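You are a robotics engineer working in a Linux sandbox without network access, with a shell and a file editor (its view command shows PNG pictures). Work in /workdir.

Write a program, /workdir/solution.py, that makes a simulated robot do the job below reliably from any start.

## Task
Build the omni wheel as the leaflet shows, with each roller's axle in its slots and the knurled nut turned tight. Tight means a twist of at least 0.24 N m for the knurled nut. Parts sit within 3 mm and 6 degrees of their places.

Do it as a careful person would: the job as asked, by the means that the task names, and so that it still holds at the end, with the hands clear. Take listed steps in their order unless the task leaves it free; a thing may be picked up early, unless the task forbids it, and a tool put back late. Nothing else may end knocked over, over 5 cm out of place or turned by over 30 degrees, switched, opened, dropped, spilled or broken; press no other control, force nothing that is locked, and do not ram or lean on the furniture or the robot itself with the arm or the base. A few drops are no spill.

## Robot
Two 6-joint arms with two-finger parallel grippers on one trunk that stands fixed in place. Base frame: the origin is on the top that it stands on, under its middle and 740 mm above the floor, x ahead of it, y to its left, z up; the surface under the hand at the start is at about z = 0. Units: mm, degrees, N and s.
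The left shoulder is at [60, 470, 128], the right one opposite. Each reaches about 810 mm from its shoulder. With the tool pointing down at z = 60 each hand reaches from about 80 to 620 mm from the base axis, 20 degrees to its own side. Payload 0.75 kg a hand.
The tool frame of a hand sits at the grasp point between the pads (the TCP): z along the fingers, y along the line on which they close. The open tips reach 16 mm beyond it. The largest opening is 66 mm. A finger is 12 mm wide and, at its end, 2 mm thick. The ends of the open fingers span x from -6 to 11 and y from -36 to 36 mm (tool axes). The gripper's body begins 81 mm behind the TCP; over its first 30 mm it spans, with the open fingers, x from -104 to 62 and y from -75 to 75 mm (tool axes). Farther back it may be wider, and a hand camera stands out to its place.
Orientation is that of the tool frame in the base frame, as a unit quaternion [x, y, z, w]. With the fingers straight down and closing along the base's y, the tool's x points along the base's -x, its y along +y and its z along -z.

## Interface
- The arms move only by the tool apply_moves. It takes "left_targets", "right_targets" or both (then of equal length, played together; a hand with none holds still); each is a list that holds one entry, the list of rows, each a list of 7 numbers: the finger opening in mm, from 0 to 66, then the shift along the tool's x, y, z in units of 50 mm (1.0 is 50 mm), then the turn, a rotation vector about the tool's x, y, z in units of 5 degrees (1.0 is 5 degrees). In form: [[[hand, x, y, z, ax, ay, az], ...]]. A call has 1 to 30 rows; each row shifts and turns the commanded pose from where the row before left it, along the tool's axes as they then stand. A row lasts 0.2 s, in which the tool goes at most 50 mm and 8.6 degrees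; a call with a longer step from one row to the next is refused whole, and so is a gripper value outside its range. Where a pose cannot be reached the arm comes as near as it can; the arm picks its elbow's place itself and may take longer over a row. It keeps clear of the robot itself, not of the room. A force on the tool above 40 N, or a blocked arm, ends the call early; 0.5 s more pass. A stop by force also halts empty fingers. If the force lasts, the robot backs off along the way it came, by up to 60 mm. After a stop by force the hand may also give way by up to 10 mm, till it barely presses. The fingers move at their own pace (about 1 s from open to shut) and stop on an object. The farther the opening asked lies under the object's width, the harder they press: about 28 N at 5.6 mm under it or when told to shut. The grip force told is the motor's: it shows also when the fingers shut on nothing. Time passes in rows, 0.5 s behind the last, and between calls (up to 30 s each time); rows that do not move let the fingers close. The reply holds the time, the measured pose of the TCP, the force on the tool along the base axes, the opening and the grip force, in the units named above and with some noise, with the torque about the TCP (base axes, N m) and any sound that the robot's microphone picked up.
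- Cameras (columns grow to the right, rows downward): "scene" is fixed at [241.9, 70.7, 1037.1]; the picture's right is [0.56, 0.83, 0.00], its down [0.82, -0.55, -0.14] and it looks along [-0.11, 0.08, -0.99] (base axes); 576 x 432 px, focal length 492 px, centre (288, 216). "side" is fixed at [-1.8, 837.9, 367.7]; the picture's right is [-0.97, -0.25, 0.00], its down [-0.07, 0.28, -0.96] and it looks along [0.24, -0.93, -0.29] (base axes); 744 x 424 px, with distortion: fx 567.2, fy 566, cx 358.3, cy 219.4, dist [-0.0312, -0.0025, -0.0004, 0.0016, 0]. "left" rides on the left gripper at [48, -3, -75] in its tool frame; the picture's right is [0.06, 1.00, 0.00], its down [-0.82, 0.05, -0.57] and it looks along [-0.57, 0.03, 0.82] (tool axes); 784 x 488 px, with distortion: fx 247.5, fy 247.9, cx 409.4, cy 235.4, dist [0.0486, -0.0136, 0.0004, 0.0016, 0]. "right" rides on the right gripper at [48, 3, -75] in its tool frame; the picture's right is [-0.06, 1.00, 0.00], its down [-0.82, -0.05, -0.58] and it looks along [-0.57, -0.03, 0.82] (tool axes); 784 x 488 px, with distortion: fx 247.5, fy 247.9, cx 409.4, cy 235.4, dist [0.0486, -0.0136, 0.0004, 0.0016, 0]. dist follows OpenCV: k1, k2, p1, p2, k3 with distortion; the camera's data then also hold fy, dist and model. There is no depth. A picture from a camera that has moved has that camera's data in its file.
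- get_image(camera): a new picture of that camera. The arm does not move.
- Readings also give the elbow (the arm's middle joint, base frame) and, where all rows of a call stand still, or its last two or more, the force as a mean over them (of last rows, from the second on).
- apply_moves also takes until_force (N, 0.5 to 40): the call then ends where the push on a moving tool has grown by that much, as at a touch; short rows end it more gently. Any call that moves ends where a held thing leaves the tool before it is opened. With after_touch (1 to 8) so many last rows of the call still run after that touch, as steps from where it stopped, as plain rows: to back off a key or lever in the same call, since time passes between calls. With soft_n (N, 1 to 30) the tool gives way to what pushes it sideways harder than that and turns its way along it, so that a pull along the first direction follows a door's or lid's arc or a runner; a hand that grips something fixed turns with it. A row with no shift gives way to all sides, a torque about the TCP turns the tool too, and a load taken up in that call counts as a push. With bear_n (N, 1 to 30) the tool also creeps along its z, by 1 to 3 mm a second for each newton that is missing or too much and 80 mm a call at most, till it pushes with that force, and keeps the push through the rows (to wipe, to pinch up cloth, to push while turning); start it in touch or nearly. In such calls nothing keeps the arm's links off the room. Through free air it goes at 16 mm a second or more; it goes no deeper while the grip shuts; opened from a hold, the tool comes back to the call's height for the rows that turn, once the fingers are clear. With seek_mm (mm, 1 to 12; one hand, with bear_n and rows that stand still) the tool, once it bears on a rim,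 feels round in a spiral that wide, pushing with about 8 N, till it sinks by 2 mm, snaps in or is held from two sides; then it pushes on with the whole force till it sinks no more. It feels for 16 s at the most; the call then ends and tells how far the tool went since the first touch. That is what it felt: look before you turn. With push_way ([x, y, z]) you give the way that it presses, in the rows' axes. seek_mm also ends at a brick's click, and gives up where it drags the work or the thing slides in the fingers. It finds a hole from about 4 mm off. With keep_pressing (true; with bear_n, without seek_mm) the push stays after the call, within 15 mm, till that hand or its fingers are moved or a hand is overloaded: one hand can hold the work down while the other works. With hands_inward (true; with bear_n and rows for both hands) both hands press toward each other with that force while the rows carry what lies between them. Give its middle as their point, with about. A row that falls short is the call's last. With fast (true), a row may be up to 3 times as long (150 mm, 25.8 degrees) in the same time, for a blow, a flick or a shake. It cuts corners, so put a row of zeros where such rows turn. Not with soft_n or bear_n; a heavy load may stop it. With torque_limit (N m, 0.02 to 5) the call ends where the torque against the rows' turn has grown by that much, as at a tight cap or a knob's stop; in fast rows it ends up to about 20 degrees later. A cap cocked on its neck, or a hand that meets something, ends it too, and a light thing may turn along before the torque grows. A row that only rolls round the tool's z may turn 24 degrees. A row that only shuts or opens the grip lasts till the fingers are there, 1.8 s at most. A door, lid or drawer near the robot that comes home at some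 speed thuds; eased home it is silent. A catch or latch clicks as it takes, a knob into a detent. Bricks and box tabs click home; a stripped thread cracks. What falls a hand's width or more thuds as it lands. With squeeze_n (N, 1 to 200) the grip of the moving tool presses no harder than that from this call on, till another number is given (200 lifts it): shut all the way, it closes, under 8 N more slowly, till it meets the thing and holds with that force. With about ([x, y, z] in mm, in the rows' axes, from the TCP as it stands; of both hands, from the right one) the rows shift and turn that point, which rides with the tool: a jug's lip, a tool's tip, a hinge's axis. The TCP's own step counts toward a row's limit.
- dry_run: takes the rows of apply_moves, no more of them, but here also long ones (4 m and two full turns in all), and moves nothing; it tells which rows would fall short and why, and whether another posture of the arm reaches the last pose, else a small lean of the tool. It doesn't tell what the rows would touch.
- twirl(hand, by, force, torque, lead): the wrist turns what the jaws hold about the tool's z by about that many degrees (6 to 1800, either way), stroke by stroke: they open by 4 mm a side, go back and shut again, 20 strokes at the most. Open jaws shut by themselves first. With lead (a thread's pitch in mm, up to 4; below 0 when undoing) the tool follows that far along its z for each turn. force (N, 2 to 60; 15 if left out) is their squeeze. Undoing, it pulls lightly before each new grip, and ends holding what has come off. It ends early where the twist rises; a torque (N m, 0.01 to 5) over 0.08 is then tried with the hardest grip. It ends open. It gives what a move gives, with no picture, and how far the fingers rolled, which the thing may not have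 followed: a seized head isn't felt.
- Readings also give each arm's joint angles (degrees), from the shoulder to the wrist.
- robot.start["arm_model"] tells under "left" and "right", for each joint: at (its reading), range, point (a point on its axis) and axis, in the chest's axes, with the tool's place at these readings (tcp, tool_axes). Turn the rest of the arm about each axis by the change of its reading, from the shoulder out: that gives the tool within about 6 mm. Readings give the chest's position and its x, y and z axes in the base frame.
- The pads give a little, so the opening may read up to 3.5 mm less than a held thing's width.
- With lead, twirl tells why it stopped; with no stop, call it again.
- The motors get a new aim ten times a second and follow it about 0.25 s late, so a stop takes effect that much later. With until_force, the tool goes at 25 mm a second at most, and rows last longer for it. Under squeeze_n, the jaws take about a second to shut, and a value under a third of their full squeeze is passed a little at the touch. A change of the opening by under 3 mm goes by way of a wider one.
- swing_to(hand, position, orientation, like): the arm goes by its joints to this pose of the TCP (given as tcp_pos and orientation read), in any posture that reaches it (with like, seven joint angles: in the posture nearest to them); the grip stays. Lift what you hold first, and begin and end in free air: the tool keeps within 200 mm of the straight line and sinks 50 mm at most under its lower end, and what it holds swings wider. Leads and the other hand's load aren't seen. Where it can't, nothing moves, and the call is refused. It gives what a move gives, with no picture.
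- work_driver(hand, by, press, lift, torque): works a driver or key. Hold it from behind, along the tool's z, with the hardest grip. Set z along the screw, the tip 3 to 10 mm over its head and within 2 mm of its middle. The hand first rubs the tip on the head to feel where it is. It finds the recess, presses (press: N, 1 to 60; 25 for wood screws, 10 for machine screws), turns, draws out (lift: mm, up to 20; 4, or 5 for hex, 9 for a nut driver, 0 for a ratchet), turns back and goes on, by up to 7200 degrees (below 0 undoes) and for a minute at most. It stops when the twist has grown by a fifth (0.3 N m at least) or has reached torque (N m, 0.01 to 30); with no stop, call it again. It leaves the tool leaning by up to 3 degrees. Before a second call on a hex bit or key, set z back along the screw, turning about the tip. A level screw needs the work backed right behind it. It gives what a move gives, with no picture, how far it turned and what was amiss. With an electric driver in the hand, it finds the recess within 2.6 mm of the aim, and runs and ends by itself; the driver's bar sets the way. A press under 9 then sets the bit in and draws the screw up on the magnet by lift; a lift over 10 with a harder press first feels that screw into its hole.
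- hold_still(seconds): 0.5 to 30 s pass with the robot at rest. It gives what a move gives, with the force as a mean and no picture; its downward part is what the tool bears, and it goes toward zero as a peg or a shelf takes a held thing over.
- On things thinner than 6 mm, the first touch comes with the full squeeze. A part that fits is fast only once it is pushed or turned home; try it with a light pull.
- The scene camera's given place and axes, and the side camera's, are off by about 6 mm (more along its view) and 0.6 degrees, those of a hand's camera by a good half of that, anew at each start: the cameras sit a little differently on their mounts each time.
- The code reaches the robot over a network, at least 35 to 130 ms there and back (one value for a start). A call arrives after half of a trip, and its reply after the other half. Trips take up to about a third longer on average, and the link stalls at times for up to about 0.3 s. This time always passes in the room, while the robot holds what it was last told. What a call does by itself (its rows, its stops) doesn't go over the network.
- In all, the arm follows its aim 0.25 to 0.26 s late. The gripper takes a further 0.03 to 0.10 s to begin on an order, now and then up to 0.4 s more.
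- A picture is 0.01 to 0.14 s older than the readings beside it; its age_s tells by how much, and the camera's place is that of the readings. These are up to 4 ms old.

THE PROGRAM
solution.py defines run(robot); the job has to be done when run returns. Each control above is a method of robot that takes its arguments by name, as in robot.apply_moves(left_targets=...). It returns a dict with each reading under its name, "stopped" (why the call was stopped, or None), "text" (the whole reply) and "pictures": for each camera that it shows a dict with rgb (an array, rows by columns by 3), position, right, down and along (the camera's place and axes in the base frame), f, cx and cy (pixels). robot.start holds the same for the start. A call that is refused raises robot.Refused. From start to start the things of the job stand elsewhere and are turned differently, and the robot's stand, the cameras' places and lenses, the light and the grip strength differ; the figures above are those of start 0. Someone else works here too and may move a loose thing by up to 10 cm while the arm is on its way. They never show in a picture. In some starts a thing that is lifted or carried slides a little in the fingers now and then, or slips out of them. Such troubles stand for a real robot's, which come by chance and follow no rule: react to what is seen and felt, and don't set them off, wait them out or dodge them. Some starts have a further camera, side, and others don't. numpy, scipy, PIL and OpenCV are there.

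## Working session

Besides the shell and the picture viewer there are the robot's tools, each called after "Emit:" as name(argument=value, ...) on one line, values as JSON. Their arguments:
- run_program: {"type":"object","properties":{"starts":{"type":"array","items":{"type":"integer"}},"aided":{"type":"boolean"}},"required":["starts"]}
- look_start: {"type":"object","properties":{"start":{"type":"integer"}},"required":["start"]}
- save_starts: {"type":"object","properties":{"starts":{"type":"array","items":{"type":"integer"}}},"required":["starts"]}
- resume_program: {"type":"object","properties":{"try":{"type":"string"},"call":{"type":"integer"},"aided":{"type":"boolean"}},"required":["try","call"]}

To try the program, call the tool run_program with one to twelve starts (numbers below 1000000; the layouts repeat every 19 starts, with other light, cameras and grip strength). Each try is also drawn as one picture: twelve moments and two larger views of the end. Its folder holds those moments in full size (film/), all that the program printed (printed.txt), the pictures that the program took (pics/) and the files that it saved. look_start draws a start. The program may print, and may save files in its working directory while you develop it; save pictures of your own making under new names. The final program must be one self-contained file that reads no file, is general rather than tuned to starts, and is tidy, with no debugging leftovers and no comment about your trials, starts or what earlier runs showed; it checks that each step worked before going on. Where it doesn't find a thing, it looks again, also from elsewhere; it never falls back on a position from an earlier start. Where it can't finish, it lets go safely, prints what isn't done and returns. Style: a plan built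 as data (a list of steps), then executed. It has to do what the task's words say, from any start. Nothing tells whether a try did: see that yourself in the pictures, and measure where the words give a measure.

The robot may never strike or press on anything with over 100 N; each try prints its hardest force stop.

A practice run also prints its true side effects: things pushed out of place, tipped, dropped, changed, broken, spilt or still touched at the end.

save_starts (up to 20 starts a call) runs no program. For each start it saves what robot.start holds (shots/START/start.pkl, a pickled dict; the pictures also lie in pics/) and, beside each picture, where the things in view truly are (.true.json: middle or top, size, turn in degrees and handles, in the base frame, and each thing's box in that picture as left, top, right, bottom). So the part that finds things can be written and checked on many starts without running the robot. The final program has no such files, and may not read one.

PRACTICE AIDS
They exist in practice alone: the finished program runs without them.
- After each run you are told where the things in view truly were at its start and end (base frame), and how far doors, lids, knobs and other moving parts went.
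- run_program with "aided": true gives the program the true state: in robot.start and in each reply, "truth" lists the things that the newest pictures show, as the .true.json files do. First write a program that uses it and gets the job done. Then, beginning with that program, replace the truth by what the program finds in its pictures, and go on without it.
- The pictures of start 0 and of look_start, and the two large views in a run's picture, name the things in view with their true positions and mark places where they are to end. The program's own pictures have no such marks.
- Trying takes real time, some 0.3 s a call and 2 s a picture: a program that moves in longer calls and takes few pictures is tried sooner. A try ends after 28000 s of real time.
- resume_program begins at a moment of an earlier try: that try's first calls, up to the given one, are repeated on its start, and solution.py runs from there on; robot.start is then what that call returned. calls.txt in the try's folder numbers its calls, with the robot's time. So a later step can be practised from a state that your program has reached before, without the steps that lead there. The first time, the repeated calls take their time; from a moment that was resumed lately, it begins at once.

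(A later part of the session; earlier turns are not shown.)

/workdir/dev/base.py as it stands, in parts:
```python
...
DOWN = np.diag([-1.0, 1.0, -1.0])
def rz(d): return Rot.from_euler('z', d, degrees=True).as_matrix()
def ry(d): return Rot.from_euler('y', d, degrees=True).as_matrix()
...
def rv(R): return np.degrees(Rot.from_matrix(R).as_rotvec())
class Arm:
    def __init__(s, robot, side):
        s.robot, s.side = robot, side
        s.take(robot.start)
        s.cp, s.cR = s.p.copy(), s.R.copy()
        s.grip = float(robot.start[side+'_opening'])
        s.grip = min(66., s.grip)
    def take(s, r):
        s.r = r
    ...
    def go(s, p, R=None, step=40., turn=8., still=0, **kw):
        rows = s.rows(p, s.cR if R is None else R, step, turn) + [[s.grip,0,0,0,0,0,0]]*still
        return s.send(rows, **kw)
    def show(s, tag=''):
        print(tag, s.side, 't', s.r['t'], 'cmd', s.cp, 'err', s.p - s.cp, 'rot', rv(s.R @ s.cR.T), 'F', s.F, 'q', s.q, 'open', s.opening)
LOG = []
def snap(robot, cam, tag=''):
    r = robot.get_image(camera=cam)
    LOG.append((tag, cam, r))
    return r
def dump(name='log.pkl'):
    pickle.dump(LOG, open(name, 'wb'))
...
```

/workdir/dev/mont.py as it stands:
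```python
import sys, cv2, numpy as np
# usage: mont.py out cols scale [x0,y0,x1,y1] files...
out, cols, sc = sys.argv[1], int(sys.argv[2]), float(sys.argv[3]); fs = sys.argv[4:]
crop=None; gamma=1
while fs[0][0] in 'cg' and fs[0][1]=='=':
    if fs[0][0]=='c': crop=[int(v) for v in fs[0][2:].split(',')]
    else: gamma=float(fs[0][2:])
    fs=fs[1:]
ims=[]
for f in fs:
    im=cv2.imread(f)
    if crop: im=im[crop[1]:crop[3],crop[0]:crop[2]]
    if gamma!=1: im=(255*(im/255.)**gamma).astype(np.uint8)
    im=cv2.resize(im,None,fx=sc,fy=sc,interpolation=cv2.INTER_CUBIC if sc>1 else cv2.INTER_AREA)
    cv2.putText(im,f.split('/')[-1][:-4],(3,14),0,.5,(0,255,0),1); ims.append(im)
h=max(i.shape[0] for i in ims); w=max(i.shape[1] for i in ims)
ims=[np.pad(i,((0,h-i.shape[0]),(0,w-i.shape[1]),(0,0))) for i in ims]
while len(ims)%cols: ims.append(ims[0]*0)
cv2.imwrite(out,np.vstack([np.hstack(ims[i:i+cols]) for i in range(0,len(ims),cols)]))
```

```bash
cd /workdir; python3 - <<'EOF'
import sys; sys.path.insert(0,'dev')
from base import *
r=pickle.load(open('runs/002_start0/log.pkl','rb'))[0][2]
print(r.keys(), r['text'], {k:v for k,v in r['pictures']['left'].items() if k!='rgb'})
D=pickle.load(open('runs/003_start0/fr.pkl','rb'))
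q0=D[-1][1]; print(q0)
for j in range(6):
    print('joint',j)
    print(' cmd',np.array([d[1][j]-q0[j] for d in D[32*j:32*j+32]]))
    print(' got',np.array([d[2][j]-q0[j] for d in D[32*j:32*j+32]]))
    print(' others',D[32*j][2]-q0,D[32*j+31][2]-q0, 'ikerr',D[32*j][2]-np.delete(D[32*j][3],2))
for d in D[-4:]: print(d[0],d[2]-q0,d[4],d[5])
try:
    import matplotlib; print('mpl')
except Exception as e: print(e)
EOF
```

```text
dict_keys(['stopped', 'text', 'taken', 'truth', 'pictures']) taken {'position': array([184. , -20.8, 277.8]), 'right': array([-0.05,  1.  , -0.02]), 'down': array([0.5 , 0.04, 0.87]), 'along': array([ 0.87,  0.04, -0.5 ]), 'f': 247.5, 'cx': 409.4, 'cy': 235.4, 'fy': 247.9, 'dist': array([ 0.05, -0.01,  0.  ,  0.  ,  0.  ]), 'model': 'radial', 'age_s': 0.022}
[67.48 19.18 86.65 -0.   74.17 37.48]
joint 0
 cmd [ 0.2  0.4  0.6  0.8  1.   1.2  1.4  1.6  1.4  1.2  1.   0.8  0.6  0.4  0.2  0.  -0.2 -0.4 -0.6 -0.8 -1.  -1.2 -1.4 -1.6 -1.4 -1.2 -1.  -0.8 -0.6 -0.4 -0.2  0. ]
 got [ 0.04  0.22  0.47  0.49  0.66  0.95  1.36  1.43  1.38  1.32  1.03  0.96  0.64  0.54  0.28  0.15 -0.01 -0.22 -0.42 -0.48 -0.69 -0.9  -1.09 -1.3  -1.35 -1.34 -1.25 -1.06
 -0.76 -0.51 -0.27 -0.05]
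 others [ 0.04 -0.54  0.59 -0.41  0.08  0.5 ] [-0.05 -0.04 -0.08 -0.43  0.09  0.41] ikerr [ 0.02 -0.16  0.24 -0.01 -0.15  0.08]
joint 1
 cmd [ 0.3  0.6  0.9  1.2  1.5  1.8  2.1  2.4  2.1  1.8  1.5  1.2  0.9  0.6  0.3  0.  -0.3 -0.6 -0.9 -1.2 -1.5 -1.8 -2.1 -2.4 -2.1 -1.8 -1.5 -1.2 -0.9 -0.6 -0.3  0. ]
 got [ 0.03  0.38  0.44  0.82  0.92  1.24  1.57  2.06  2.04  2.04  1.99  2.    2.    2.01  1.96  1.88  1.8   1.33  1.16  0.93  0.8   0.11  0.1  -0.05 -0.16 -0.16 -0.23 -0.23
 -0.23 -0.27 -0.2  -0.19]
 others [-0.05  0.03 -0.17 -0.33  0.18  0.38] [ 0.12 -0.19 -0.24 -0.38  0.15  0.09] ikerr [ 0.03 -0.09  0.08  0.07  0.05  0.06]
joint 2
 cmd [ 0.3  0.6  0.9  1.2  1.5  1.8  2.1  2.4  2.1  1.8  1.5  1.2  0.9  0.6  0.3  0.  -0.3 -0.6 -0.9 -1.2 -1.5 -1.8 -2.1 -2.4 -2.1 -1.8 -1.5 -1.2 -0.9 -0.6 -0.3  0. ]
 got [-0.16  0.23  0.23  0.63  1.03  1.2   1.81  1.81  1.84  1.84  1.6   1.31  1.04  0.89  0.46 -0.01 -0.42 -0.77 -1.1  -1.16 -1.23 -1.51 -1.95 -2.18 -2.22 -1.94 -1.9  -1.59
 -1.36 -0.74 -0.78 -0.6 ]
 others [ 0.12 -0.2  -0.16 -0.54  0.11  0.14] [ 0.1   0.2  -0.6  -0.45  0.22  0.06] ikerr [ 0.   -0.13  0.09 -0.04 -0.02  0.12]
joint 3
 cmd [ 0.4  0.8  1.2  1.6  2.   2.4  2.8  3.2  2.8  2.4  2.   1.6  1.2  0.8  0.4  0.  -0.4 -0.8 -1.2 -1.6 -2.  -2.4 -2.8 -3.2 -2.8 -2.4 -2.  -1.6 -1.2 -0.8 -0.4  0. ]
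 got [-0.33  0.    0.43  1.02  1.45  1.79  2.31  2.57  2.72  2.22  1.69  1.29  0.86  0.36  0.26 -0.14 -0.67 -1.   -1.6  -1.93 -2.36 -2.86 -3.19 -3.29 -3.36 -2.86 -2.86 -2.26
 -1.84 -1.41 -0.98 -0.48]
 others [ 0.06  0.24 -0.46 -0.33  0.27  0.24] [ 0.04  0.35 -0.15 -0.48  0.03  0.01] ikerr [-0.06 -0.09  0.09  0.07  0.04  0.02]
joint 4
 cmd [ 0.4  0.8  1.2  1.6  2.   2.4  2.8  3.2  2.8  2.4  2.   1.6  1.2  0.8  0.4  0.  -0.4 -0.8 -1.2 -1.6 -2.  -2.4 -2.8 -3.2 -2.8 -2.4 -2.  -1.6 -1.2 -0.8 -0.4  0. ]
 got [ 0.1   0.43  0.58  1.59  1.58  2.22  2.71  2.88  3.15  2.42  2.44  1.95  1.5   1.11  0.74  0.33  0.13 -0.35 -0.67 -1.27 -1.58 -2.   -2.62 -3.02 -3.05 -2.41 -1.75 -1.67
 -1.36 -0.82 -0.68 -0.18]
 others [ 0.05  0.39 -0.2  -0.38  0.1   0.03] [ 0.07  0.44 -0.12 -0.41 -0.18  0.05] ikerr [ 0.03 -0.04  0.16  0.02 -0.03  0.01]
joint 5
 cmd [ 0.4  0.8  1.2  1.6  2.   2.4  2.8  3.2  2.8  2.4  2.   1.6  1.2  0.8  0.4  0.  -0.4 -0.8 -1.2 -1.6 -2.  -2.4 -2.8 -3.2 -2.8 -2.4 -2.  -1.6 -1.2 -0.8 -0.4  0. ]
 got [ 0.52  0.91  1.41  1.74  2.1   2.7   2.94  3.31  3.28  3.29  2.49  2.24  1.88  1.54  0.72  0.76  0.09 -0.17 -0.34 -1.32 -1.54 -1.73 -2.38 -2.38 -2.41 -2.41 -2.19 -1.65
 -1.25 -0.63 -0.26  0.07]
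 others [ 0.07  0.44 -0.13 -0.41 -0.18  0.52] [ 0.17  0.51 -0.17 -0.62  0.06  0.07] ikerr [ 0.05 -0.08  0.13 -0.01 -0.11  0.1 ]
153.4 [ 0.16  0.53 -0.22 -0.62  0.1   0.06] [-1.4  2.2 -1.9] [-0.18 -0.04  0.  ]
155.2 [ 0.17  0.54 -0.26 -0.62  0.12  0.07] [-1.9  3.1 -1.1] [-0.16 -0.03  0.  ]
157.0 [ 0.21  0.49 -0.2  -0.72  0.04  0.13] [-0.3  2.9 -0.4] [-0.19  0.    0.  ]
158.7 [ 0.22  0.51 -0.29 -0.72  0.11  0.14] [-0.9  2.3  0.4] [-0.15  0.02 -0.01]
No module named 'matplotlib'
```

```bash
cd /workdir; python3 - <<'EOF'
import sys; sys.path.insert(0,'dev')
from base import *
D=pickle.load(open('runs/003_start0/fr.pkl','rb'))
q0=D[-1][1]; p0=D[-1][7]
a=np.radians(-q0[0]); B=rz(-q0[0])
for i,d in enumerate(D):
    if i<96 or i>190: print(i, 'cmd',B.T@(d[7]-p0),'got',B.T@(d[6]-p0), 'q',np.delete(d[3],2)-q0,'F',B.T@d[4])
EOF
```

```text
0 cmd [-0.   -1.55  0.  ] got [-3.03  1.04  1.2 ] q [ 0.02 -0.38  0.35 -0.4   0.23  0.42] F [-8.35  0.22 -0.2 ]
1 cmd [-0.01 -3.1  -0.  ] got [-2.85 -0.34  1.5 ] q [ 0.22 -0.38  0.35 -0.4   0.23  0.42] F [-7.    0.09  0.7 ]
2 cmd [-0.02 -4.65  0.  ] got [-2.42 -1.92  1.3 ] q [ 0.42 -0.38  0.35 -0.4   0.13  0.42] F [-5.69  1.17  0.6 ]
3 cmd [-0.04 -6.2   0.  ] got [-1.87 -2.69  1.6 ] q [ 0.52 -0.28  0.15 -0.3   0.23  0.22] F [-9.67  0.44 -1.9 ]
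4 cmd [-0.07 -7.75  0.  ] got [-1.55 -4.01  1.7 ] q [ 0.62 -0.28  0.15 -0.3   0.23  0.12] F [-9.04  0.39 -0.7 ]
5 cmd [-0.1 -9.3  0. ] got [-0.47 -6.09  1.6 ] q [ 0.92 -0.18  0.05 -0.3  -0.07  0.22] F [-0.35  0.47  1.5 ]
6 cmd [ -0.13 -10.84   0.  ] got [-1.05 -8.55  1.3 ] q [ 1.32 -0.18  0.05 -0.5   0.13  0.22] F [-11.38   1.8   -1.8 ]
7 cmd [ -0.17 -12.39   0.  ] got [-0.93 -9.03  1.5 ] q [ 1.42 -0.18  0.05 -0.4   0.13  0.02] F [-4.75  0.56  1.1 ]
8 cmd [ -0.13 -10.84   0.  ] got [-0.91 -9.26  1.5 ] q [ 1.42 -0.18  0.05 -0.4   0.13  0.02] F [-7.8  -0.01 -1.9 ]
9 cmd [-0.1 -9.3  0. ] got [-0.82 -8.76  1.6 ] q [ 1.32 -0.18  0.05 -0.4   0.13 -0.08] F [-7.95 -0.38 -1.6 ]
10 cmd [-0.07 -7.75  0.  ] got [-1.   -6.84  1.5 ] q [ 1.02 -0.18 -0.05 -0.3   0.13 -0.08] F [-8.71 -0.39 -1.1 ]
11 cmd [-0.04 -6.2   0.  ] got [-0.77 -6.29  1.4 ] q [ 0.92 -0.18 -0.05 -0.3   0.23 -0.08] F [-5.41 -0.25  0.  ]
12 cmd [-0.02 -4.65  0.  ] got [-0.83 -4.09  1.3 ] q [ 0.62 -0.08 -0.05 -0.3   0.13 -0.08] F [-6.64 -0.6  -0.3 ]
13 cmd [-0.01 -3.1  -0.  ] got [-0.71 -3.28  1.3 ] q [ 0.52 -0.08 -0.05 -0.3   0.13 -0.08] F [-5.52  0.01  1.3 ]
14 cmd [-0.   -1.55  0.  ] got [-0.63 -1.25  1.4 ] q [ 0.32 -0.08 -0.05 -0.2   0.13 -0.18] F [-7.94 -0.61 -1.8 ]
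15 cmd [0. 0. 0.] got [-0.65 -0.27  1.6 ] q [ 0.12 -0.08 -0.05 -0.2   0.23 -0.18] F [-4.39 -0.67 -0.7 ]
16 cmd [-0.    1.55  0.  ] got [-0.56  0.99  1.5 ] q [-0.08 -0.08 -0.05 -0.2   0.23 -0.18] F [-4.67 -0.55  0.2 ]
17 cmd [-0.01  3.1   0.  ] got [-0.57  2.29  1.5 ] q [-0.18 -0.08 -0.15 -0.2   0.23 -0.18] F [-3.47 -1.05 -0.1 ]
18 cmd [-0.02  4.65  0.  ] got [-0.47  4.09  1.3 ] q [-0.38 -0.08 -0.15 -0.3   0.23 -0.08] F [-3.06  0.73  0.7 ]
19 cmd [-0.04  6.2  -0.  ] got [-0.67  5.69  1.4 ] q [-0.48 -0.08 -0.15 -0.5   0.23  0.12] F [-7.53 -0.67  0.2 ]
20 cmd [-0.07  7.75  0.  ] got [-0.32  7.06  1.5 ] q [-0.68 -0.08 -0.15 -0.5   0.23  0.12] F [-5.08 -1.03 -0.1 ]
21 cmd [-0.1  9.3  0. ] got [-0.3   8.68  1.2 ] q [-0.88 -0.08 -0.15 -0.5   0.23  0.12] F [-4.58 -0.59 -0.1 ]
22 cmd [-0.13 10.84  0.  ] got [-0.36 10.11  1.2 ] q [-1.08  0.02 -0.15 -0.4   0.23  0.12] F [-3.82  0.18 -0.1 ]
23 cmd [-0.17 12.39  0.  ] got [-0.41 11.54  0.9 ] q [-1.28  0.02 -0.15 -0.4   0.23  0.12] F [-3.68 -0.53 -0.9 ]
24 cmd [-0.13 10.84  0.  ] got [-0.28 11.59  0.9 ] q [-1.28  0.02 -0.15 -0.4   0.23  0.12] F [-5.38  0.61 -0.7 ]
25 cmd [-0.1  9.3  0. ] got [-0.3  11.28  0.8 ] q [-1.28  0.02 -0.15 -0.3   0.23  0.12] F [-4.63  0.84  0.3 ]
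26 cmd [-0.07  7.75  0.  ] got [-0.16 10.57  1.2 ] q [-1.28  0.02 -0.15 -0.2   0.23  0.02] F [-1.98 -0.59  0.8 ]
27 cmd [-0.04  6.2  -0.  ] got [-0.37  9.03  0.9 ] q [-1.08  0.02 -0.25 -0.2   0.23  0.02] F [-4.72  0.88 -0.6 ]
28 cmd [-0.02  4.65  0.  ] got [0.55 6.81 1.1 ] q [-0.78  0.02 -0.25 -0.2   0.03  0.02] F [ 2.65 -0.66  3.1 ]
29 cmd [-0.01  3.1   0.  ] got [0.07 5.38 0.7 ] q [-0.48  0.02 -0.25 -0.4   0.13  0.02] F [-7.91  0.25 -1.5 ]
30 cmd [-0.    1.55  0.  ] got [0.29 3.56 1.  ] q [-0.28  0.02 -0.25 -0.4   0.13  0.02] F [-3.93  0.44 -0.4 ]
31 cmd [0. 0. 0.] got [0.1 1.8 0.7] q [-0.08  0.12 -0.25 -0.4   0.13  0.22] F [-4.09  0.83  0.5 ]
32 cmd [-0.1   0.   -2.32] got [0.21 1.54 0.6 ] q [-0.08  0.12 -0.25 -0.4   0.13  0.32] F [-2.61  0.76  1.9 ]
33 cmd [-0.21  0.   -4.65] got [ 0.06  1.71 -2.2 ] q [-0.08  0.42 -0.25 -0.4   0.23  0.02] F [-7.6   0.99  0.2 ]
34 cmd [-0.34 -0.   -6.97] got [ 0.21  1.54 -2.8 ] q [ 0.02  0.52 -0.25 -0.4   0.13  0.02] F [-0.49 -0.66  3.3 ]
35 cmd [-0.47 -0.   -9.29] got [-0.11  1.56 -5.9 ] q [ 0.02  0.92 -0.25 -0.4   0.13  0.02] F [-5.02  0.68  1.1 ]
36 cmd [ -0.62  -0.   -11.61] got [ 0.21  1.54 -6.7 ] q [ 0.02  1.02 -0.25 -0.4   0.03  0.02] F [ 0.07 -0.35  3.  ]
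37 cmd [ -0.78  -0.   -13.93] got [-0.33  1.55 -9.7 ] q [ 0.02  1.32 -0.15 -0.4   0.03  0.02] F [-1.97 -0.05  1.7 ]
38 cmd [ -0.96  -0.   -16.25] got [ -0.36   1.23 -11.8 ] q [ 0.02  1.72 -0.15 -0.4   0.03  0.02] F [-1.92  0.58  2.2 ]
39 cmd [ -1.14   0.   -18.57] got [ -0.63   1.35 -15.5 ] q [ 0.02  2.12 -0.15 -0.4   0.03  0.02] F [-4.6   0.39  0.5 ]
40 cmd [ -0.96  -0.   -16.25] got [ -1.08   1.31 -15.6 ] q [ 0.02  2.12 -0.15 -0.4   0.13  0.02] F [-5.5  -0.21 -1.2 ]
41 cmd [ -0.78  -0.   -13.93] got [ -1.08   1.31 -15.6 ] q [ 0.02  2.12 -0.15 -0.4   0.13  0.02] F [ 0.5 -0.1  1.5]
42 cmd [ -0.62  -0.   -11.61] got [ -1.53   1.28 -15.4 ] q [ 0.02  2.12 -0.15 -0.4   0.23  0.02] F [-3.44  1.1  -1.8 ]
43 cmd [-0.47 -0.   -9.29] got [ -1.43   1.24 -15.3 ] q [ 0.02  2.12 -0.15 -0.4   0.23  0.02] F [-0.32  0.02 -0.5 ]
44 cmd [-0.34 -0.   -6.97] got [ -1.43   1.24 -15.2 ] q [ 0.02  2.12 -0.15 -0.4   0.23  0.02] F [-3.68  0.01 -2.5 ]
45 cmd [-0.21  0.   -4.65] got [ -1.37   1.65 -15.  ] q [ 0.02  2.12 -0.15 -0.5   0.33  0.02] F [ 2.48  0.49 -2.4 ]
46 cmd [-0.1   0.   -2.32] got [ -1.24   1.71 -14.8 ] q [ 0.02  2.12 -0.15 -0.5   0.33  0.02] F [ 2.83 -1.28 -2.6 ]
47 cmd [0. 0. 0.] got [ -1.02   1.72 -14.5 ] q [ 0.02  2.02 -0.25 -0.5   0.23  0.02] F [ 7.73  0.37 -2.5 ]
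48 cmd [ 0.09 -0.    2.32] got [ -1.26   1.39 -13.9 ] q [ 0.02  2.02 -0.25 -0.5   0.33  0.02] F [ 2.83  0.56 -5.1 ]
49 cmd [ 0.16 -0.    4.65] got [-0.02  0.98 -9.4 ] q [ 0.02  1.42 -0.25 -0.3   0.13  0.02] F [10.1  -0.18 -0.3 ]
50 cmd [ 0.23 -0.    6.97] got [ 0.2  1.  -8.4] q [ 0.02  1.32 -0.25 -0.3   0.03  0.02] F [ 5.74  1.3  -3.6 ]
51 cmd [ 0.28 -0.    9.3 ] got [ 0.07  0.95 -6.5 ] q [ 0.02  1.02 -0.25 -0.3   0.13  0.02] F [ 4.97  0.75 -3.3 ]
52 cmd [ 0.32  0.   11.62] got [-0.62  1.12 -5.4 ] q [ 0.02  0.92 -0.25 -0.3   0.33  0.02] F [ 0.42  1.02 -6.5 ]
53 cmd [ 0.35  0.   13.95] got [ 0.38  0.92 -0.3 ] q [ 0.02  0.22 -0.25 -0.4   0.13  0.02] F [10.26  0.73  0.  ]
54 cmd [ 0.36  0.   16.28] got [0.38 0.92 0.  ] q [ 0.02  0.22 -0.25 -0.4   0.13  0.02] F [ 4.59 -0.93 -4.8 ]
55 cmd [ 0.36  0.   18.6 ] got [0.31 0.74 1.8 ] q [ 0.02  0.02 -0.25 -0.4   0.33  0.02] F [ 2.64  0.1  -4.7 ]
56 cmd [ 0.36  0.   16.28] got [0.25 0.87 2.4 ] q [ 0.02 -0.08 -0.35 -0.4   0.33  0.02] F [ 7.91  0.29 -0.9 ]
57 cmd [ 0.35  0.   13.95] got [0.79 0.86 2.5 ] q [ 0.02 -0.08 -0.35 -0.4   0.03  0.02] F [10.32  1.13 -0.5 ]
58 cmd [ 0.32  0.   11.62] got [1.01 0.88 2.6 ] q [ 0.02 -0.08 -0.25 -0.4   0.03  0.02] F [ 3.67  1.29 -2.  ]
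59 cmd [ 0.28 -0.    9.3 ] got [1.01 0.88 2.6 ] q [ 0.12 -0.18 -0.25 -0.4   0.03  0.02] F [7.83 0.87 0.4 ]
60 cmd [ 0.23 -0.    6.97] got [0.23 0.55 2.8 ] q [ 0.12 -0.18 -0.25 -0.4   0.23  0.02] F [-2.88  0.11 -0.9 ]
61 cmd [ 0.16 -0.    4.65] got [0.36 0.61 2.9 ] q [ 0.12 -0.18 -0.25 -0.4   0.23  0.02] F [ 1.54 -0.21  1.1 ]
62 cmd [ 0.09 -0.    2.32] got [0.68 0.59 2.8 ] q [ 0.12 -0.18 -0.25 -0.4   0.13  0.02] F [ 1.  -0.2  1.7]
63 cmd [0. 0. 0.] got [0.69 0.36 2.7 ] q [ 0.12 -0.18 -0.25 -0.3   0.13  0.02] F [-3.55 -0.48  0.5 ]
64 cmd [-1.48 -0.   -1.51] got [0.48 0.89 2.4 ] q [ 0.12 -0.08 -0.25 -0.5   0.13  0.02] F [-2.91 -0.74  0.3 ]
65 cmd [-2.97 -0.   -3.01] got [-1.46  0.93  0.3 ] q [ 0.12 -0.08  0.05 -0.5   0.23  0.02] F [ 2.95 -0.46  3.5 ]
66 cmd [-4.46 -0.   -4.5 ] got [-1.81  0.86 -0.8 ] q [ 0.12  0.02  0.15 -0.5   0.13  0.02] F [-2.89  0.33  1.5 ]
67 cmd [-5.96 -0.   -5.98] got [-3.16  0.99 -2.3 ] q [ 0.12  0.02  0.45 -0.5   0.13  0.02] F [ 1.95 -0.27  2.9 ]
68 cmd [-7.47 -0.   -7.46] got [-5.54  1.   -4.8 ] q [ 0.12  0.02  0.95 -0.5   0.13  0.02] F [3.12 0.22 3.1 ]
69 cmd [-8.99 -0.   -8.93] got [-6.25  0.86 -5.3 ] q [ 0.12  0.02  1.05 -0.4   0.13  0.02] F [1.36 0.41 2.9 ]
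70 cmd [-10.51  -0.   -10.39] got [-9.12  0.97 -8.5 ] q [ 0.12  0.02  1.65 -0.4   0.13  0.02] F [3.96 0.41 3.  ]
71 cmd [-12.05   0.   -11.84] got [-10.     0.68  -9.1 ] q [ 0.12  0.12  1.75 -0.4   0.23  0.02] F [-2.46  0.59  1.7 ]
72 cmd [-10.51  -0.   -10.39] got [-10.08   0.5   -9.2 ] q [ 0.12  0.12  1.75 -0.4   0.23  0.02] F [-1.64 -0.3   0.8 ]
73 cmd [-8.99 -0.   -8.93] got [-10.08   0.5   -9.2 ] q [ 0.12  0.12  1.75 -0.4   0.23  0.02] F [-2.81 -0.78  0.1 ]
74 cmd [-7.47 -0.   -7.46] got [-9.28  0.6  -8.2 ] q [ 0.12  0.12  1.55 -0.4   0.33  0.02] F [-9.74 -0.51 -2.  ]
75 cmd [-5.96 -0.   -5.98] got [-7.77  0.84 -6.7 ] q [ 0.12  0.12  1.25 -0.4   0.43  0.02] F [-9.39  0.32 -1.5 ]
76 cmd [-4.46 -0.   -4.5 ] got [-5.43  0.74 -5.2 ] q [ 0.12  0.12  0.95 -0.4   0.13  0.02] F [-2.84  0.2   1.4 ]
77 cmd [-2.97 -0.   -3.01] got [-4.58  0.71 -4.6 ] q [ 0.12  0.12  0.75 -0.4   0.13  0.02] F [-9.24 -0.61 -3.6 ]
78 cmd [-1.48 -0.   -1.51] got [-2.78  0.61 -1.8 ] q [ 0.12  0.12  0.25 -0.4   0.33  0.02] F [-10.51  -0.3   -2.6 ]
79 cmd [0. 0. 0.] got [-0.94  0.61 -0.1 ] q [ 0.12  0.12 -0.15 -0.4   0.43  0.02] F [-9.62  0.31 -1.  ]
80 cmd [ 1.47 -0.    1.52] got [0.61 0.94 1.6 ] q [ 0.12  0.12 -0.55 -0.4   0.43  0.02] F [-10.22  -0.63  -1.3 ]
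81 cmd [ 2.93 -0.    3.04] got [2.24 0.7  3.3 ] q [ 0.12  0.22 -0.85 -0.4   0.43  0.02] F [-6.54 -0.1  -0.9 ]
82 cmd [ 4.39 -0.    4.57] got [3.31 0.68 4.2 ] q [ 0.12  0.22 -1.05 -0.4   0.43  0.02] F [-10.11  -0.36  -2.2 ]
83 cmd [ 5.83 -0.    6.11] got [3.9  0.01 4.8 ] q [ 0.12  0.22 -1.15 -0.3   0.43 -0.08] F [-8.48 -1.14 -0.8 ]
84 cmd [7.27 0.   7.65] got [4.75 1.28 5.9 ] q [ 0.12  0.22 -1.45 -0.5   0.43 -0.08] F [-9.27 -0.16 -1.8 ]
85 cmd [8.7 0.  9.2] got [6.42 1.13 6.3 ] q [ 0.12  0.22 -1.65 -0.5   0.33 -0.08] F [-6.51  0.75 -1.2 ]
86 cmd [10.13  0.   10.77] got [8.71 1.15 9.2 ] q [ 0.12  0.22 -2.05 -0.5   0.23 -0.08] F [-10.67   0.64  -2.2 ]
87 cmd [11.54 -0.   12.33] got [ 9.83  0.47 10.5 ] q [ 0.12  0.22 -2.35 -0.3   0.33 -0.08] F [-10.46  -0.43  -3.2 ]
88 cmd [10.13  0.   10.77] got [ 9.96  0.52 10.5 ] q [ 0.12  0.22 -2.35 -0.3   0.33 -0.08] F [-0.55  0.23  1.1 ]
89 cmd [8.7 0.  9.2] got [9.92 0.43 9.1 ] q [ 0.12  0.22 -2.15 -0.3  -0.07 -0.08] F [ 5.14 -0.4   2.9 ]
90 cmd [7.27 0.   7.65] got [9.65 1.09 8.5 ] q [ 0.12  0.22 -2.05 -0.5  -0.07 -0.08] F [ 2.  -0.4  1.2]
91 cmd [ 5.83 -0.    6.11] got [7.46 1.02 7.2 ] q [ 0.12  0.22 -1.75 -0.5   0.23 -0.08] F [-2.52  0.18  0.1 ]
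92 cmd [ 4.39 -0.    4.57] got [6.12 0.93 5.6 ] q [ 0.12  0.32 -1.45 -0.5   0.13 -0.08] F [4.19 0.97 3.  ]
93 cmd [ 2.93 -0.    3.04] got [4.47 0.85 2.5 ] q [ 0.12  0.32 -0.95 -0.5  -0.17 -0.08] F [ 3.86 -0.09  2.1 ]
94 cmd [ 1.47 -0.    1.52] got [3.   0.71 2.3 ] q [ 0.12  0.32 -0.85 -0.4   0.23 -0.08] F [-2.25  0.07  0.1 ]
95 cmd [0. 0. 0.] got [2.14 0.73 1.5 ] q [ 0.12  0.32 -0.75 -0.4   0.23 -0.08] F [3.85 0.14 3.2 ]
191 cmd [0. 0. 0.] got [ 0.44  0.79 -3.1 ] q [ 0.12  0.62 -0.25 -0.5   0.03  0.02] F [-3.7  -0.31 -1.4 ]
192 cmd [0. 0. 0.] got [ 0.57  0.85 -3.  ] q [ 0.12  0.62 -0.35 -0.5   0.13  0.02] F [-2.57 -0.45 -1.9 ]
193 cmd [0. 0. 0.] got [ 0.66  0.81 -2.9 ] q [ 0.12  0.62 -0.35 -0.6   0.13  0.02] F [-3.59 -0.57 -1.1 ]
194 cmd [0. 0. 0.] got [ 0.66  0.81 -2.8 ] q [ 0.12  0.62 -0.35 -0.6   0.13  0.02] F [-2.79  0.83 -0.4 ]
195 cmd [0. 0. 0.] got [ 0.84  0.73 -2.5 ] q [ 0.12  0.62 -0.35 -0.6   0.13  0.02] F [-2.47  0.05  0.4 ]
```

```bash
cd /workdir; python3 - <<'EOF'
s=open('dev/base.py').read()
s=s.replace("""    r = robot.get_image(camera=cam)
    LOG.append((tag, cam, r))
    return r""","""    r = robot.get_image(camera=cam)
    LOG.append((tag, cam, r['pictures'][cam], {k: v for k, v in LAST[0].items() if k not in ('pictures', 'text')}, r.get('truth')))
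    return r""").replace("        s.r = r\n","        s.r = r; LAST[0] = r\n").replace("class Arm:","LAST=[None]\nclass Arm:")
open('dev/base.py','w').write(s)
EOF
cat dev/base.py > solution.py; cat >> solution.py <<'EOF'
def view(A, robot, tag, c, yaw, h, off, tilt=0, side=0):
    R = rz(yaw) @ DOWN @ ry(tilt)
    p = np.array([c[0], c[1], h]) + rz(yaw) @ np.array([off, side, 0.])
    A.go(p + [0,0,4], R, step=30); A.show(tag); snap(robot, A.side, tag)
def run(robot):
    L, Rr = Arm(robot,'left'), Arm(robot,'right')
    Rr.go([250,-280,200], DOWN)
    L.go([230,100,200], DOWN)
    H=(173,-14)
    for yaw in (0,-40,-80,-120):
        view(L,robot,'hub',H,yaw,150,25)
        view(L,robot,'hub',H,yaw,85,45)
        view(L,robot,'hub',H,yaw,50,62)
        view(L,robot,'hub',H,yaw,75,0)
        L.go([200,0,130])
    view(L,robot,'hub',H,-60,70,-20,-30)
    view(L,robot,'hub',H,-90,45,-70,-45)
    view(L,robot,'hub',H,-90,35,-75,-60)
    L.go([230,100,150], DOWN)
    for yaw in (-12,-57,-102):
        view(L,robot,'roller',(246,99),yaw,40,15)
        view(L,robot,'roller',(246,99),yaw,45,-20,-30)
    L.go([230,100,100], rz(-12)@DOWN)
    L.go([150,120,150], DOWN)
    for g in (66,50,36,23,12,0):
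        L.grip=g; L.go(L.cp, still=6); L.show(); snap(robot,'left','finger')
    L.grip=66
    L.go([250,300,200], DOWN)
    U=(257,-190)
    for yaw in (0,40,80):
        view(Rr,robot,'upper',U,yaw,150,25)
        view(Rr,robot,'upper',U,yaw,75,45)
        view(Rr,robot,'upper',U,yaw,45,0)
    view(Rr,robot,'upper',U,60,50,-50,-30)
    view(Rr,robot,'upper',U,60,35,-75,-60)
    Rr.go([220,-280,130], DOWN)
    N=(184,-312)
    for yaw in (0,60):
        view(Rr,robot,'nut',N,yaw,70,15)
        view(Rr,robot,'nut',N,yaw,35,10)
    view(Rr,robot,'nut',N,90,35,-10,-40)
    Rr.go([150,-150,150], DOWN)
    for g in (66,50,36,23,12,0):
        Rr.grip=g; Rr.go(Rr.cp, still=6); Rr.show(); snap(robot,'right','finger')
    dump()
EOF
```

```text
(no output)
```

Emit:
run_program(starts=[0], aided=true)

```text
start 0: the program ran to its end; ended at 96 s after 118 calls; force stops 4, the hardest at 53 N; side effects: none; picture: runs/004_start0/film.png
truly, at the start (base frame, mm): lower hub middle [173.0, -14.0, 23.0], turned 20.0 degrees; roller middle [246.0, 99.0, 12.0], turned 168.0 degrees; roller middle [333.0, 134.0, 12.0], turned -76.0 degrees; roller middle [58.0, 248.0, 12.0], turned -45.0 degrees; roller middle [200.0, 345.0, 12.0], turned 179.0 degrees; roller middle [18.0, 170.0, 12.0], turned 122.0 degrees; roller middle [381.0, 285.0, 12.0], turned -131.0 degrees; upper hub middle [257.0, -190.0, 10.0], turned -1.0 degrees; knurled nut middle [184.0, -312.0, 8.0], turned 109.0 degrees; leaflet middle [477.0, -19.0, 133.0], turned -95.0 degrees; roller holder middle [205.0, 230.0, 10.0], turned -90.0 degrees; parts bin middle [490.0, 500.0, 63.0], turned -90.0 degrees
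truly, at the end (base frame, mm): lower hub middle [177.0, -50.0, 23.0], turned 16.0 degrees; roller middle [247.0, 102.0, 12.0], turned 167.0 degrees; roller middle [364.0, 142.0, 12.0], turned -74.0 degrees; roller middle [58.0, 248.0, 12.0], turned -45.0 degrees; roller middle [200.0, 345.0, 12.0], turned 179.0 degrees; roller middle [18.0, 170.0, 12.0], turned 122.0 degrees; roller middle [381.0, 285.0, 12.0], turned -131.0 degrees; upper hub middle [303.0, -181.0, 10.0], turned 6.0 degrees; knurled nut middle [184.0, -312.0, 8.0], turned 109.0 degrees; leaflet middle [485.0, -17.0, 133.0], turned -97.0 degrees; roller holder middle [205.0, 230.0, 10.0], turned -90.0 degrees; tape measure middle [540.0, -440.0, 33.0], turned -65.0 degrees; parts bin middle [490.0, 500.0, 63.0], turned -90.0 degrees
-2.2] q [ 51.  -14.6   0.  148.7  15.7  17.7 -23. ] open 66.0
upper right t 74.8 cmd [ 219.5  -254.95   39.  ] err [ 7.9  17.95  8.4 ] rot [-18.92  11.19   0.15] F [ 4.1  7.  -0.1] q [ 49.6 -16.9   0.  156.2  64.6   7.5 -72.7] open 66.0
STOPPED stopped in row 3 (right hand): the force on the tool passed its limit at 40 N (the readings are from after the stop); the commanded pose is now the measured one
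nut right t 77.3 cmd [ 199. -312.   74.] err [ 72.8  88.3 -49.3] rot [ 23.71 -39.23  54.02] F [5.2 1.5 0.1] q [  41.8   -2.9    0.   153.9  137.4   18.2 -149.3] open 65.7
STOPPED stopped in row 2 (right hand): the force on the tool passed its limit at 40 N (the readings are from after the stop); the commanded pose is now the measured one
nut right t 78.7 cmd [ 194. -312.   39.] err [ 90.3 110.7 -20.9] rot [ 25.73 -41.9   52.56] F [ 3.4  3.2 -2.2] q [  43.5    3.3    0.   151.   149.5   23.4 -159. ] open 65.7
nut right t 79.9 cmd [ 191.5  -299.01   74.  ] err [ 86.1   93.31 -47.6 ] rot [ 37.5  -29.01  14.48] F [ 4.1  5.3 -3.1] q [  43.6    0.2    0.   152.3  146.3   21.9 -174.9] open 65.7
nut right t 80.8 cmd [ 189.   -303.34   39.  ] err [ 89.9   99.14 -14.5 ] rot [ 37.7  -29.08  14.88] F [-4.5 -2.6  6.8] q [  43.6    0.9    0.   152.   146.8   22.6 -175.9] open 66.0
nut right t 81.6 cmd [ 184. -322.   39.] err [ 97.8 118.3 -12.9] rot [  6.29 -13.44 -15.47] F [0.  2.1 4.5] q [  40.9    1.9    0.   152.1  141.1   26.5 -175.2] open 66.0
 right t 84.8 cmd [ 150. -150.  150.] err [ 127.2  -32.9 -116.1] rot [ 18.83 -41.73  59.08] F [ 1.2 -0.2 -7.9] q [  51.3   -0.6    0.   147.   164.3   10.4 -174.3] open 66.0
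 right t 87.1 cmd [ 150. -150.  150.] err [ 127.4  -32.7 -115.8] rot [ 18.46 -41.72  58.95] F [ 2.4  0.3 -6.5] q [  51.6   -0.6    0.   146.9  166.4   10.  -176.3] open 50.2
 right t 89.3 cmd [ 150. -150.  150.] err [ 127.2  -31.9 -115.1] rot [ 18.59 -41.74  59.1 ] F [ 1.7  1.3 -6.3] q [  51.6   -0.7    0.   146.8  165.9   10.  -175.7] open 36.0
 right t 91.5 cmd [ 150. -150.  150.] err [ 127.1  -31.7 -114.6] rot [ 18.85 -41.88  59.13] F [ 2.2  1.  -7. ] q [  51.6   -0.7    0.   146.8  165.3    9.9 -175.2] open 23.1
 right t 93.8 cmd [ 150. -150.  150.] err [ 127.1  -31.3 -114.1] rot [ 18.84 -41.75  59.24] F [ 1.1  1.1 -3.9] q [  51.5   -0.8    0.   146.7  164.1    9.9 -174.2] open 11.9
 right t 96.0 cmd [ 150. -150.  150.] err [ 127.6  -31.2 -113.6] rot [ 18.98 -41.91  59.54] F [ 2.7  3.2 -4.3] q [  51.4   -0.8    0.   146.7  162.9    9.9 -173.2] open 0.0
```

```bash
cd /workdir; cut -c1-190 runs/004_start0/printed.txt | head -56; ls runs/004_start0/pics/*.png | wc -l; P=runs/004_start0/pics; python3 dev/mont.py v/a.png 5 0.45 g=0.75 $(ls $P/*.png | tail -n +5 | head -45)
```

```text
hub left t 5.3 cmd [198. -14. 154.] err [1.2 2.6 0.3] rot [ 0.34 -0.46 -0.11] F [-3.8 13.2 -4. ] q [74.  30.   0.  60.7 -0.4 89.5 73.9] open 66.0
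hub left t 6.6 cmd [218. -14.  89.] err [ 0.  -1.8  5.8] rot [-0.23 -0.46  0.  ] F [ 0.4 -2.2  2.8] q [72.1 33.2  0.  66.8 -0.4 79.7 72.2] open 66.0
hub left t 7.7 cmd [235. -14.  54.] err [-0.3 -1.6  5.3] rot [-0.11 -0.46  0.  ] F [ 0.5 -2.3  4.3] q [70.4 36.2  0.  68.5 -0.4 75.1 70.4] open 66.0
hub left t 8.9 cmd [173. -14.  79.] err [  2.8  -1.  -17.6] rot [1.83 0.   0.  ] F [  4.2 -12.5  -2. ] q [76.7 33.8  0.  72.3 -0.4 75.7 76.8] open 66.0
hub left t 11.5 cmd [192.15 -30.07 154.  ] err [ 2.75  1.97 -0.6 ] rot [ 0.31 -0.48  0.48] F [-3.9 15.8 -4. ] q [75.  33.9  0.  54.3 -0.5 92.  35.4] open 66.0
hub left t 12.8 cmd [207.47 -42.93  89.  ] err [ 0.13 -0.87  4.7 ] rot [-0.05 -0.47 -0.13] F [ 0.5 -2.9  2.9] q [74.1 39.1  0.  56.6 -0.4 84.1 34.1] open 66.0
hub left t 13.8 cmd [220.49 -53.85  54.  ] err [-0.19  2.95 -1.1 ] rot [ 0.75 -0.27  0.01] F [-5.6 14.   0.1] q [73.1 44.1  0.  55.4 -0.4 81.2 33. ] open 66.0
hub left t 15.1 cmd [173. -14.  79.] err [  3.9   1.4 -17.1] rot [ 2.11  0.09 -0.13] F [  2.8 -13.8  -0.1] q [76.6 33.6  0.  72.5 -0.4 76.  36.5] open 66.0
hub left t 17.7 cmd [177.34 -38.62 154.  ] err [ 1.96  1.92 -0.8 ] rot [ 0.37 -0.46  0.55] F [-3.9 14.6 -4.7] q [77.  35.2  0.  52.1 -0.5 93.  -2.6] open 66.0
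hub left t 18.9 cmd [180.81 -58.32  89.  ] err [2.89 0.32 4.4 ] rot [-0.03 -0.57  0.14] F [ 0.2 -2.5  3.6] q [77.  41.3  0.  52.7 -0.5 85.9 -2.8] open 66.0
hub left t 20.0 cmd [183.77 -75.06  54.  ] err [ 2.53  3.36 -0.6 ] rot [ 0.92 -0.33  0.14] F [-3.8 14.7  0.6] q [77.1 47.3  0.  49.3 -0.5 84.2 -2.9] open 66.0
hub left t 21.3 cmd [173. -14.  79.] err [ -0.2  -0.2 -18.1] rot [ 2.2  -0.05 -0.1 ] F [  1.7 -14.4  -1.3] q [77.1 33.9  0.  72.3 -0.5 76.  -2.9] open 66.0
hub left t 23.9 cmd [160.5  -35.65 154.  ] err [ 2.2   1.45 -1.4 ] rot [ 0.39 -0.44  0.67] F [-3.2 15.5 -4.9] q [ 78.7  33.7   0.   54.9  -0.6  91.8 -40.7] open 66.0
hub left t 25.1 cmd [150.5  -52.97  89.  ] err [3.   0.27 3.4 ] rot [ 0.03 -0.51  0.  ] F [ 0.7 -3.   4.5] q [ 80.1  38.3   0.   58.3  -0.6  83.3 -39.9] open 66.0
hub left t 26.2 cmd [142.   -67.69  54.  ] err [ 2.3   3.89 -1.3 ] rot [ 0.9  -0.41  0.  ] F [-1.5 14.6 -0.6] q [ 81.2  43.1   0.   57.3  -0.6  80.5 -38.7] open 66.0
hub left t 27.4 cmd [173. -14.  79.] err [ -1.2   0.2 -19.7] rot [ 2.26 -0.02  0.  ] F [  2.2 -14.9   0.6] q [ 77.2  33.8   0.   72.6  -0.6  75.8 -42.6] open 66.0
hub left t 31.0 cmd [163.     3.32  74.  ] err [  2.7    2.18 -14.7 ] rot [ 2.03 -0.3   0.18] F [  1.3 -10.4  -1.2] q [ 81.9  15.7   0.  107.8 -21.8  32.2  37.8] open 66.0
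hub left t 32.9 cmd [173.  56.  49.] err [  0.1   0.3 -10.2] rot [ 1.59 -0.41 -0.36] F [ 2.7 -8.2 -5.3] q [  67.8    9.2    0.   131.    95.2   14.9 -112.4] open 66.0
hub left t 34.1 cmd [173.  61.  39.] err [ 1.6 -3.1  4. ] rot [ 0.13 -0.89 -0.24] F [ 1.2 -2.4  5.6] q [  64.5   12.6    0.   139.3  141.    35.8 -161.1] open 66.0
roller left t 37.1 cmd [260.67  95.88  44.  ] err [ -39.87 -118.28  -12.7 ] rot [-34.37 -34.78 -56.85] F [-2.  10.  14.6] q [  70.7   21.6    0.   114.7  134.     4.3 -134.4] open 66.0
STOPPED stopped in row 4 (left hand): the force on the tool passed its limit at 53 N (the readings are from after the stop); the commanded pose is now the measured one
roller left t 39.0 cmd [226.44 103.16  49.  ] err [ -10.34 -112.96   -6.8 ] rot [-36.51 -34.41 -56.93] F [-3.7  8.5 14.3] q [  70.2   28.9    0.   129.1  174.7   55.9 -174.6] open 66.0
roller left t 39.9 cmd [254.17  86.42  44.  ] err [-42.27 -99.32 -10.3 ] rot [-67.65 -28.03 -15.88] F [-2.7 -0.7 -2.2] q [  70.    27.7    0.   127.9  171.3   48.7 -175. ] open 66.0
roller left t 41.0 cmd [235.11 115.77  49.  ] err [ -18.01 -130.67    0.7 ] rot [-49.35 -19.39 -17.72] F [-2.7  5.1 16.9] q [  68.9   30.9    0.   128.1  170.8   61.9 -175.2] open 66.0
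roller left t 41.8 cmd [242.88  84.33  44.  ] err [-27.38 -99.93   5.1 ] rot [-82.92   1.1   20.74] F [-3.3  1.1 13.3] q [  68.5   30.8    0.   127.9  169.2   61.3 -174.7] open 66.0
STOPPED stopped in row 3 (left hand): the force on the tool passed its limit at 43 N (the readings are from after the stop); the commanded pose is now the measured one
roller left t 43.0 cmd [250.16 118.56  49.  ] err [ -31.86 -133.26   14.8 ] rot [-62.43   2.51  22.2 ] F [-0.5 -1.6  6.4] q [  67.6   34.5    0.   127.4  168.5   74.2 -174.1] open 66.0
 left t 47.1 cmd [150. 120. 150.] err [  56.3 -115.   -89.3] rot [-65.66 -50.49 -37.36] F [ 1.  -2.6  1.9] q [  70.8   25.7    0.   133.5  175.2   60.3 -148.5] open 66.0
 left t 49.4 cmd [150. 120. 150.] err [  55.2 -115.1  -89.7] rot [-65.56 -50.51 -37.37] F [ 2.  -1.3  0.3] q [  71.1   25.7    0.   133.5  175.5   60.2 -148.7] open 50.2
 left t 51.6 cmd [150. 120. 150.] err [  55.  -115.   -89.7] rot [-65.57 -50.52 -37.25] F [ 1.3 -2.2  2.2] q [  71.1   25.7    0.   133.6  175.5   60.3 -148.6] open 36.0
 left t 53.9 cmd [150. 120. 150.] err [  54.8 -114.8  -89.9] rot [-65.54 -50.62 -37.36] F [ 0.7 -0.5 -0.5] q [  71.1   25.7    0.   133.6  175.5   60.3 -148.8] open 23.1
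 left t 56.1 cmd [150. 120. 150.] err [  54.7 -114.8  -89.9] rot [-65.54 -50.5  -37.49] F [ 0.1 -0.3  1.2] q [  71.1   25.7    0.   133.6  175.5   60.3 -148.8] open 11.9
 left t 58.4 cmd [150. 120. 150.] err [  54.7 -114.8  -89.9] rot [-65.54 -50.5  -37.49] F [ 0.  -1.   0.7] q [  71.1   25.7    0.   133.6  175.5   60.3 -148.8] open 0.0
upper right t 61.5 cmd [ 282. -190.  154.] err [-2.3 -3.8 -0.1] rot [0.34 0.11 0.  ] F [-3.6 -6.6 -0.8] q [ 51.3   0.4   0.  103.9   0.3  75.5  51.2] open 66.0
upper right t 62.9 cmd [ 302. -190.   79.] err [-0.2  2.5  3.9] rot [ 0.92 -0.34 -0.11] F [-0.9 -0.1  3.7] q [ 49.3   8.    0.  108.6   0.3  62.5  49.2] open 66.0
upper right t 64.0 cmd [ 257. -190.   49.] err [ 1.1  0.  -6.1] rot [-0.57  0.69 -0.11] F [ 5.1  6.3 -1.6] q [ 54.6   8.2   0.  117.3   0.3  55.4  54.4] open 66.0
upper right t 65.6 cmd [ 276.15 -173.93  154.  ] err [ -0.75  -1.07 -13.  ] rot [-1.33  0.98 -0.59] F [ 0.6  1.  -4.9] q [ 53.8   4.4   0.  101.4   0.   75.9  14.4] open 66.0
upper right t 66.8 cmd [ 291.47 -161.07   79.  ] err [0.53 1.87 5.8 ] rot [ 0.52 -0.42 -0.23] F [1. 1. 3.] q [ 53.3  10.6   0.  104.5  -0.1  64.3  13.5] open 66.0
upper right t 67.9 cmd [ 257. -190.   49.] err [ 1.1  0.8 -6.5] rot [-1.11  0.7  -0.23] F [ 5.1  7.  -2.7] q [ 54.8   8.6   0.  116.8  -0.1  55.9  15. ] open 66.0
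upper right t 69.5 cmd [ 261.34 -165.38  154.  ] err [ -0.04  -1.82 -12.6 ] rot [-1.47  0.86 -0.71] F [ 0.6  1.2 -5.8] q [ 56.5   4.1   0.  101.7  -0.1  75.9 -22.8] open 66.0
upper right t 70.8 cmd [ 264.81 -145.68   79.  ] err [1.19 1.38 5.7 ] rot [ 0.46 -0.37 -0.3 ] F [0.7 0.6 3.1] q [ 57.7  10.3   0.  105.   -0.1  64.2 -22. ] open 66.0
upper right t 71.9 cmd [ 257. -190.   49.] err [-0.1  2.4 -7. ] rot [-1.07  0.74 -0.39] F [ 5.3  7.9 -1.6] q [ 55.2   8.7   0.  116.7  -0.1  55.9 -24.4] open 66.0
upper right t 73.5 cmd [ 232.  -233.3   54. ] err [ 0.   1.6 -3.8] rot [-0.59  0.59  0.24] F [ 3.8  7.3 -2.2] q [ 51.  -14.6   0.  148.7  15.7  17.7 -23. ] open 66.0
upper right t 74.8 cmd [ 219.5  -254.95   39.  ] err [ 7.9  17.95  8.4 ] rot [-18.92  11.19   0.15] F [ 4.1  7.  -0.1] q [ 49.6 -16.9   0.  156.2  64.6   7.5 -72.7] open 66.0
STOPPED stopped in row 3 (right hand): the force on the tool passed its limit at 40 N (the readings are from after the stop); the commanded pose is now the measured one
nut right t 77.3 cmd [ 199. -312.   74.] err [ 72.8  88.3 -49.3] rot [ 23.71 -39.23  54.02] F [5.2 1.5 0.1] q [  41.8   -2.9    0.   153.9  137.4   18.2 -149.3] open 65.7
STOPPED stopped in row 2 (right hand): the force on the tool passed its limit at 40 N (the readings are from after the stop); the commanded pose is now the measured one
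nut right t 78.7 cmd [ 194. -312.   39.] err [ 90.3 110.7 -20.9] rot [ 25.73 -41.9   52.56] F [ 3.4  3.2 -2.2] q [  43.5    3.3    0.   151.   149.5   23.4 -159. ] open 65.7
nut right t 79.9 cmd [ 191.5  -299.01   74.  ] err [ 86.1   93.31 -47.6 ] rot [ 37.5  -29.01  14.48] F [ 4.1  5.3 -3.1] q [  43.6    0.2    0.   152.3  146.3   21.9 -174.9] open 65.7
nut right t 80.8 cmd [ 189.   -303.34   39.  ] err [ 89.9   99.14 -14.5 ] rot [ 37.7  -29.08  14.88] F [-4.5 -2.6  6.8] q [  43.6    0.9    0.   152.   146.8   22.6 -175.9] open 66.0
nut right t 81.6 cmd [ 184. -322.   39.] err [ 97.8 118.3 -12.9] rot [  6.29 -13.44 -15.47] F [0.  2.1 4.5] q [  40.9    1.9    0.   152.1  141.1   26.5 -175.2] open 66.0
 right t 84.8 cmd [ 150. -150.  150.] err [ 127.2  -32.9 -116.1] rot [ 18.83 -41.73  59.08] F [ 1.2 -0.2 -7.9] q [  51.3   -0.6    0.   147.   164.3   10.4 -174.3] open 66.0
 right t 87.1 cmd [ 150. -150.  150.] err [ 127.4  -32.7 -115.8] rot [ 18.46 -41.72  58.95] F [ 2.4  0.3 -6.5] q [  51.6   -0.6    0.   146.9  166.4   10.  -176.3] open 50.2
 right t 89.3 cmd [ 150. -150.  150.] err [ 127.2  -31.9 -115.1] rot [ 18.59 -41.74  59.1 ] F [ 1.7  1.3 -6.3] q [  51.6   -0.7    0.   146.8  165.9   10.  -175.7] open 36.0
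 right t 91.5 cmd [ 150. -150.  150.] err [ 127.1  -31.7 -114.6] rot [ 18.85 -41.88  59.13] F [ 2.2  1.  -7. ] q [  51.6   -0.7    0.   146.8  165.3    9.9 -175.2] open 23.1
 right t 93.8 cmd [ 150. -150.  150.] err [ 127.1  -31.3 -114.1] rot [ 18.84 -41.75  59.24] F [ 1.1  1.1 -3.9] q [  51.5   -0.8    0.   146.7  164.1    9.9 -174.2] open 11.9
57
```

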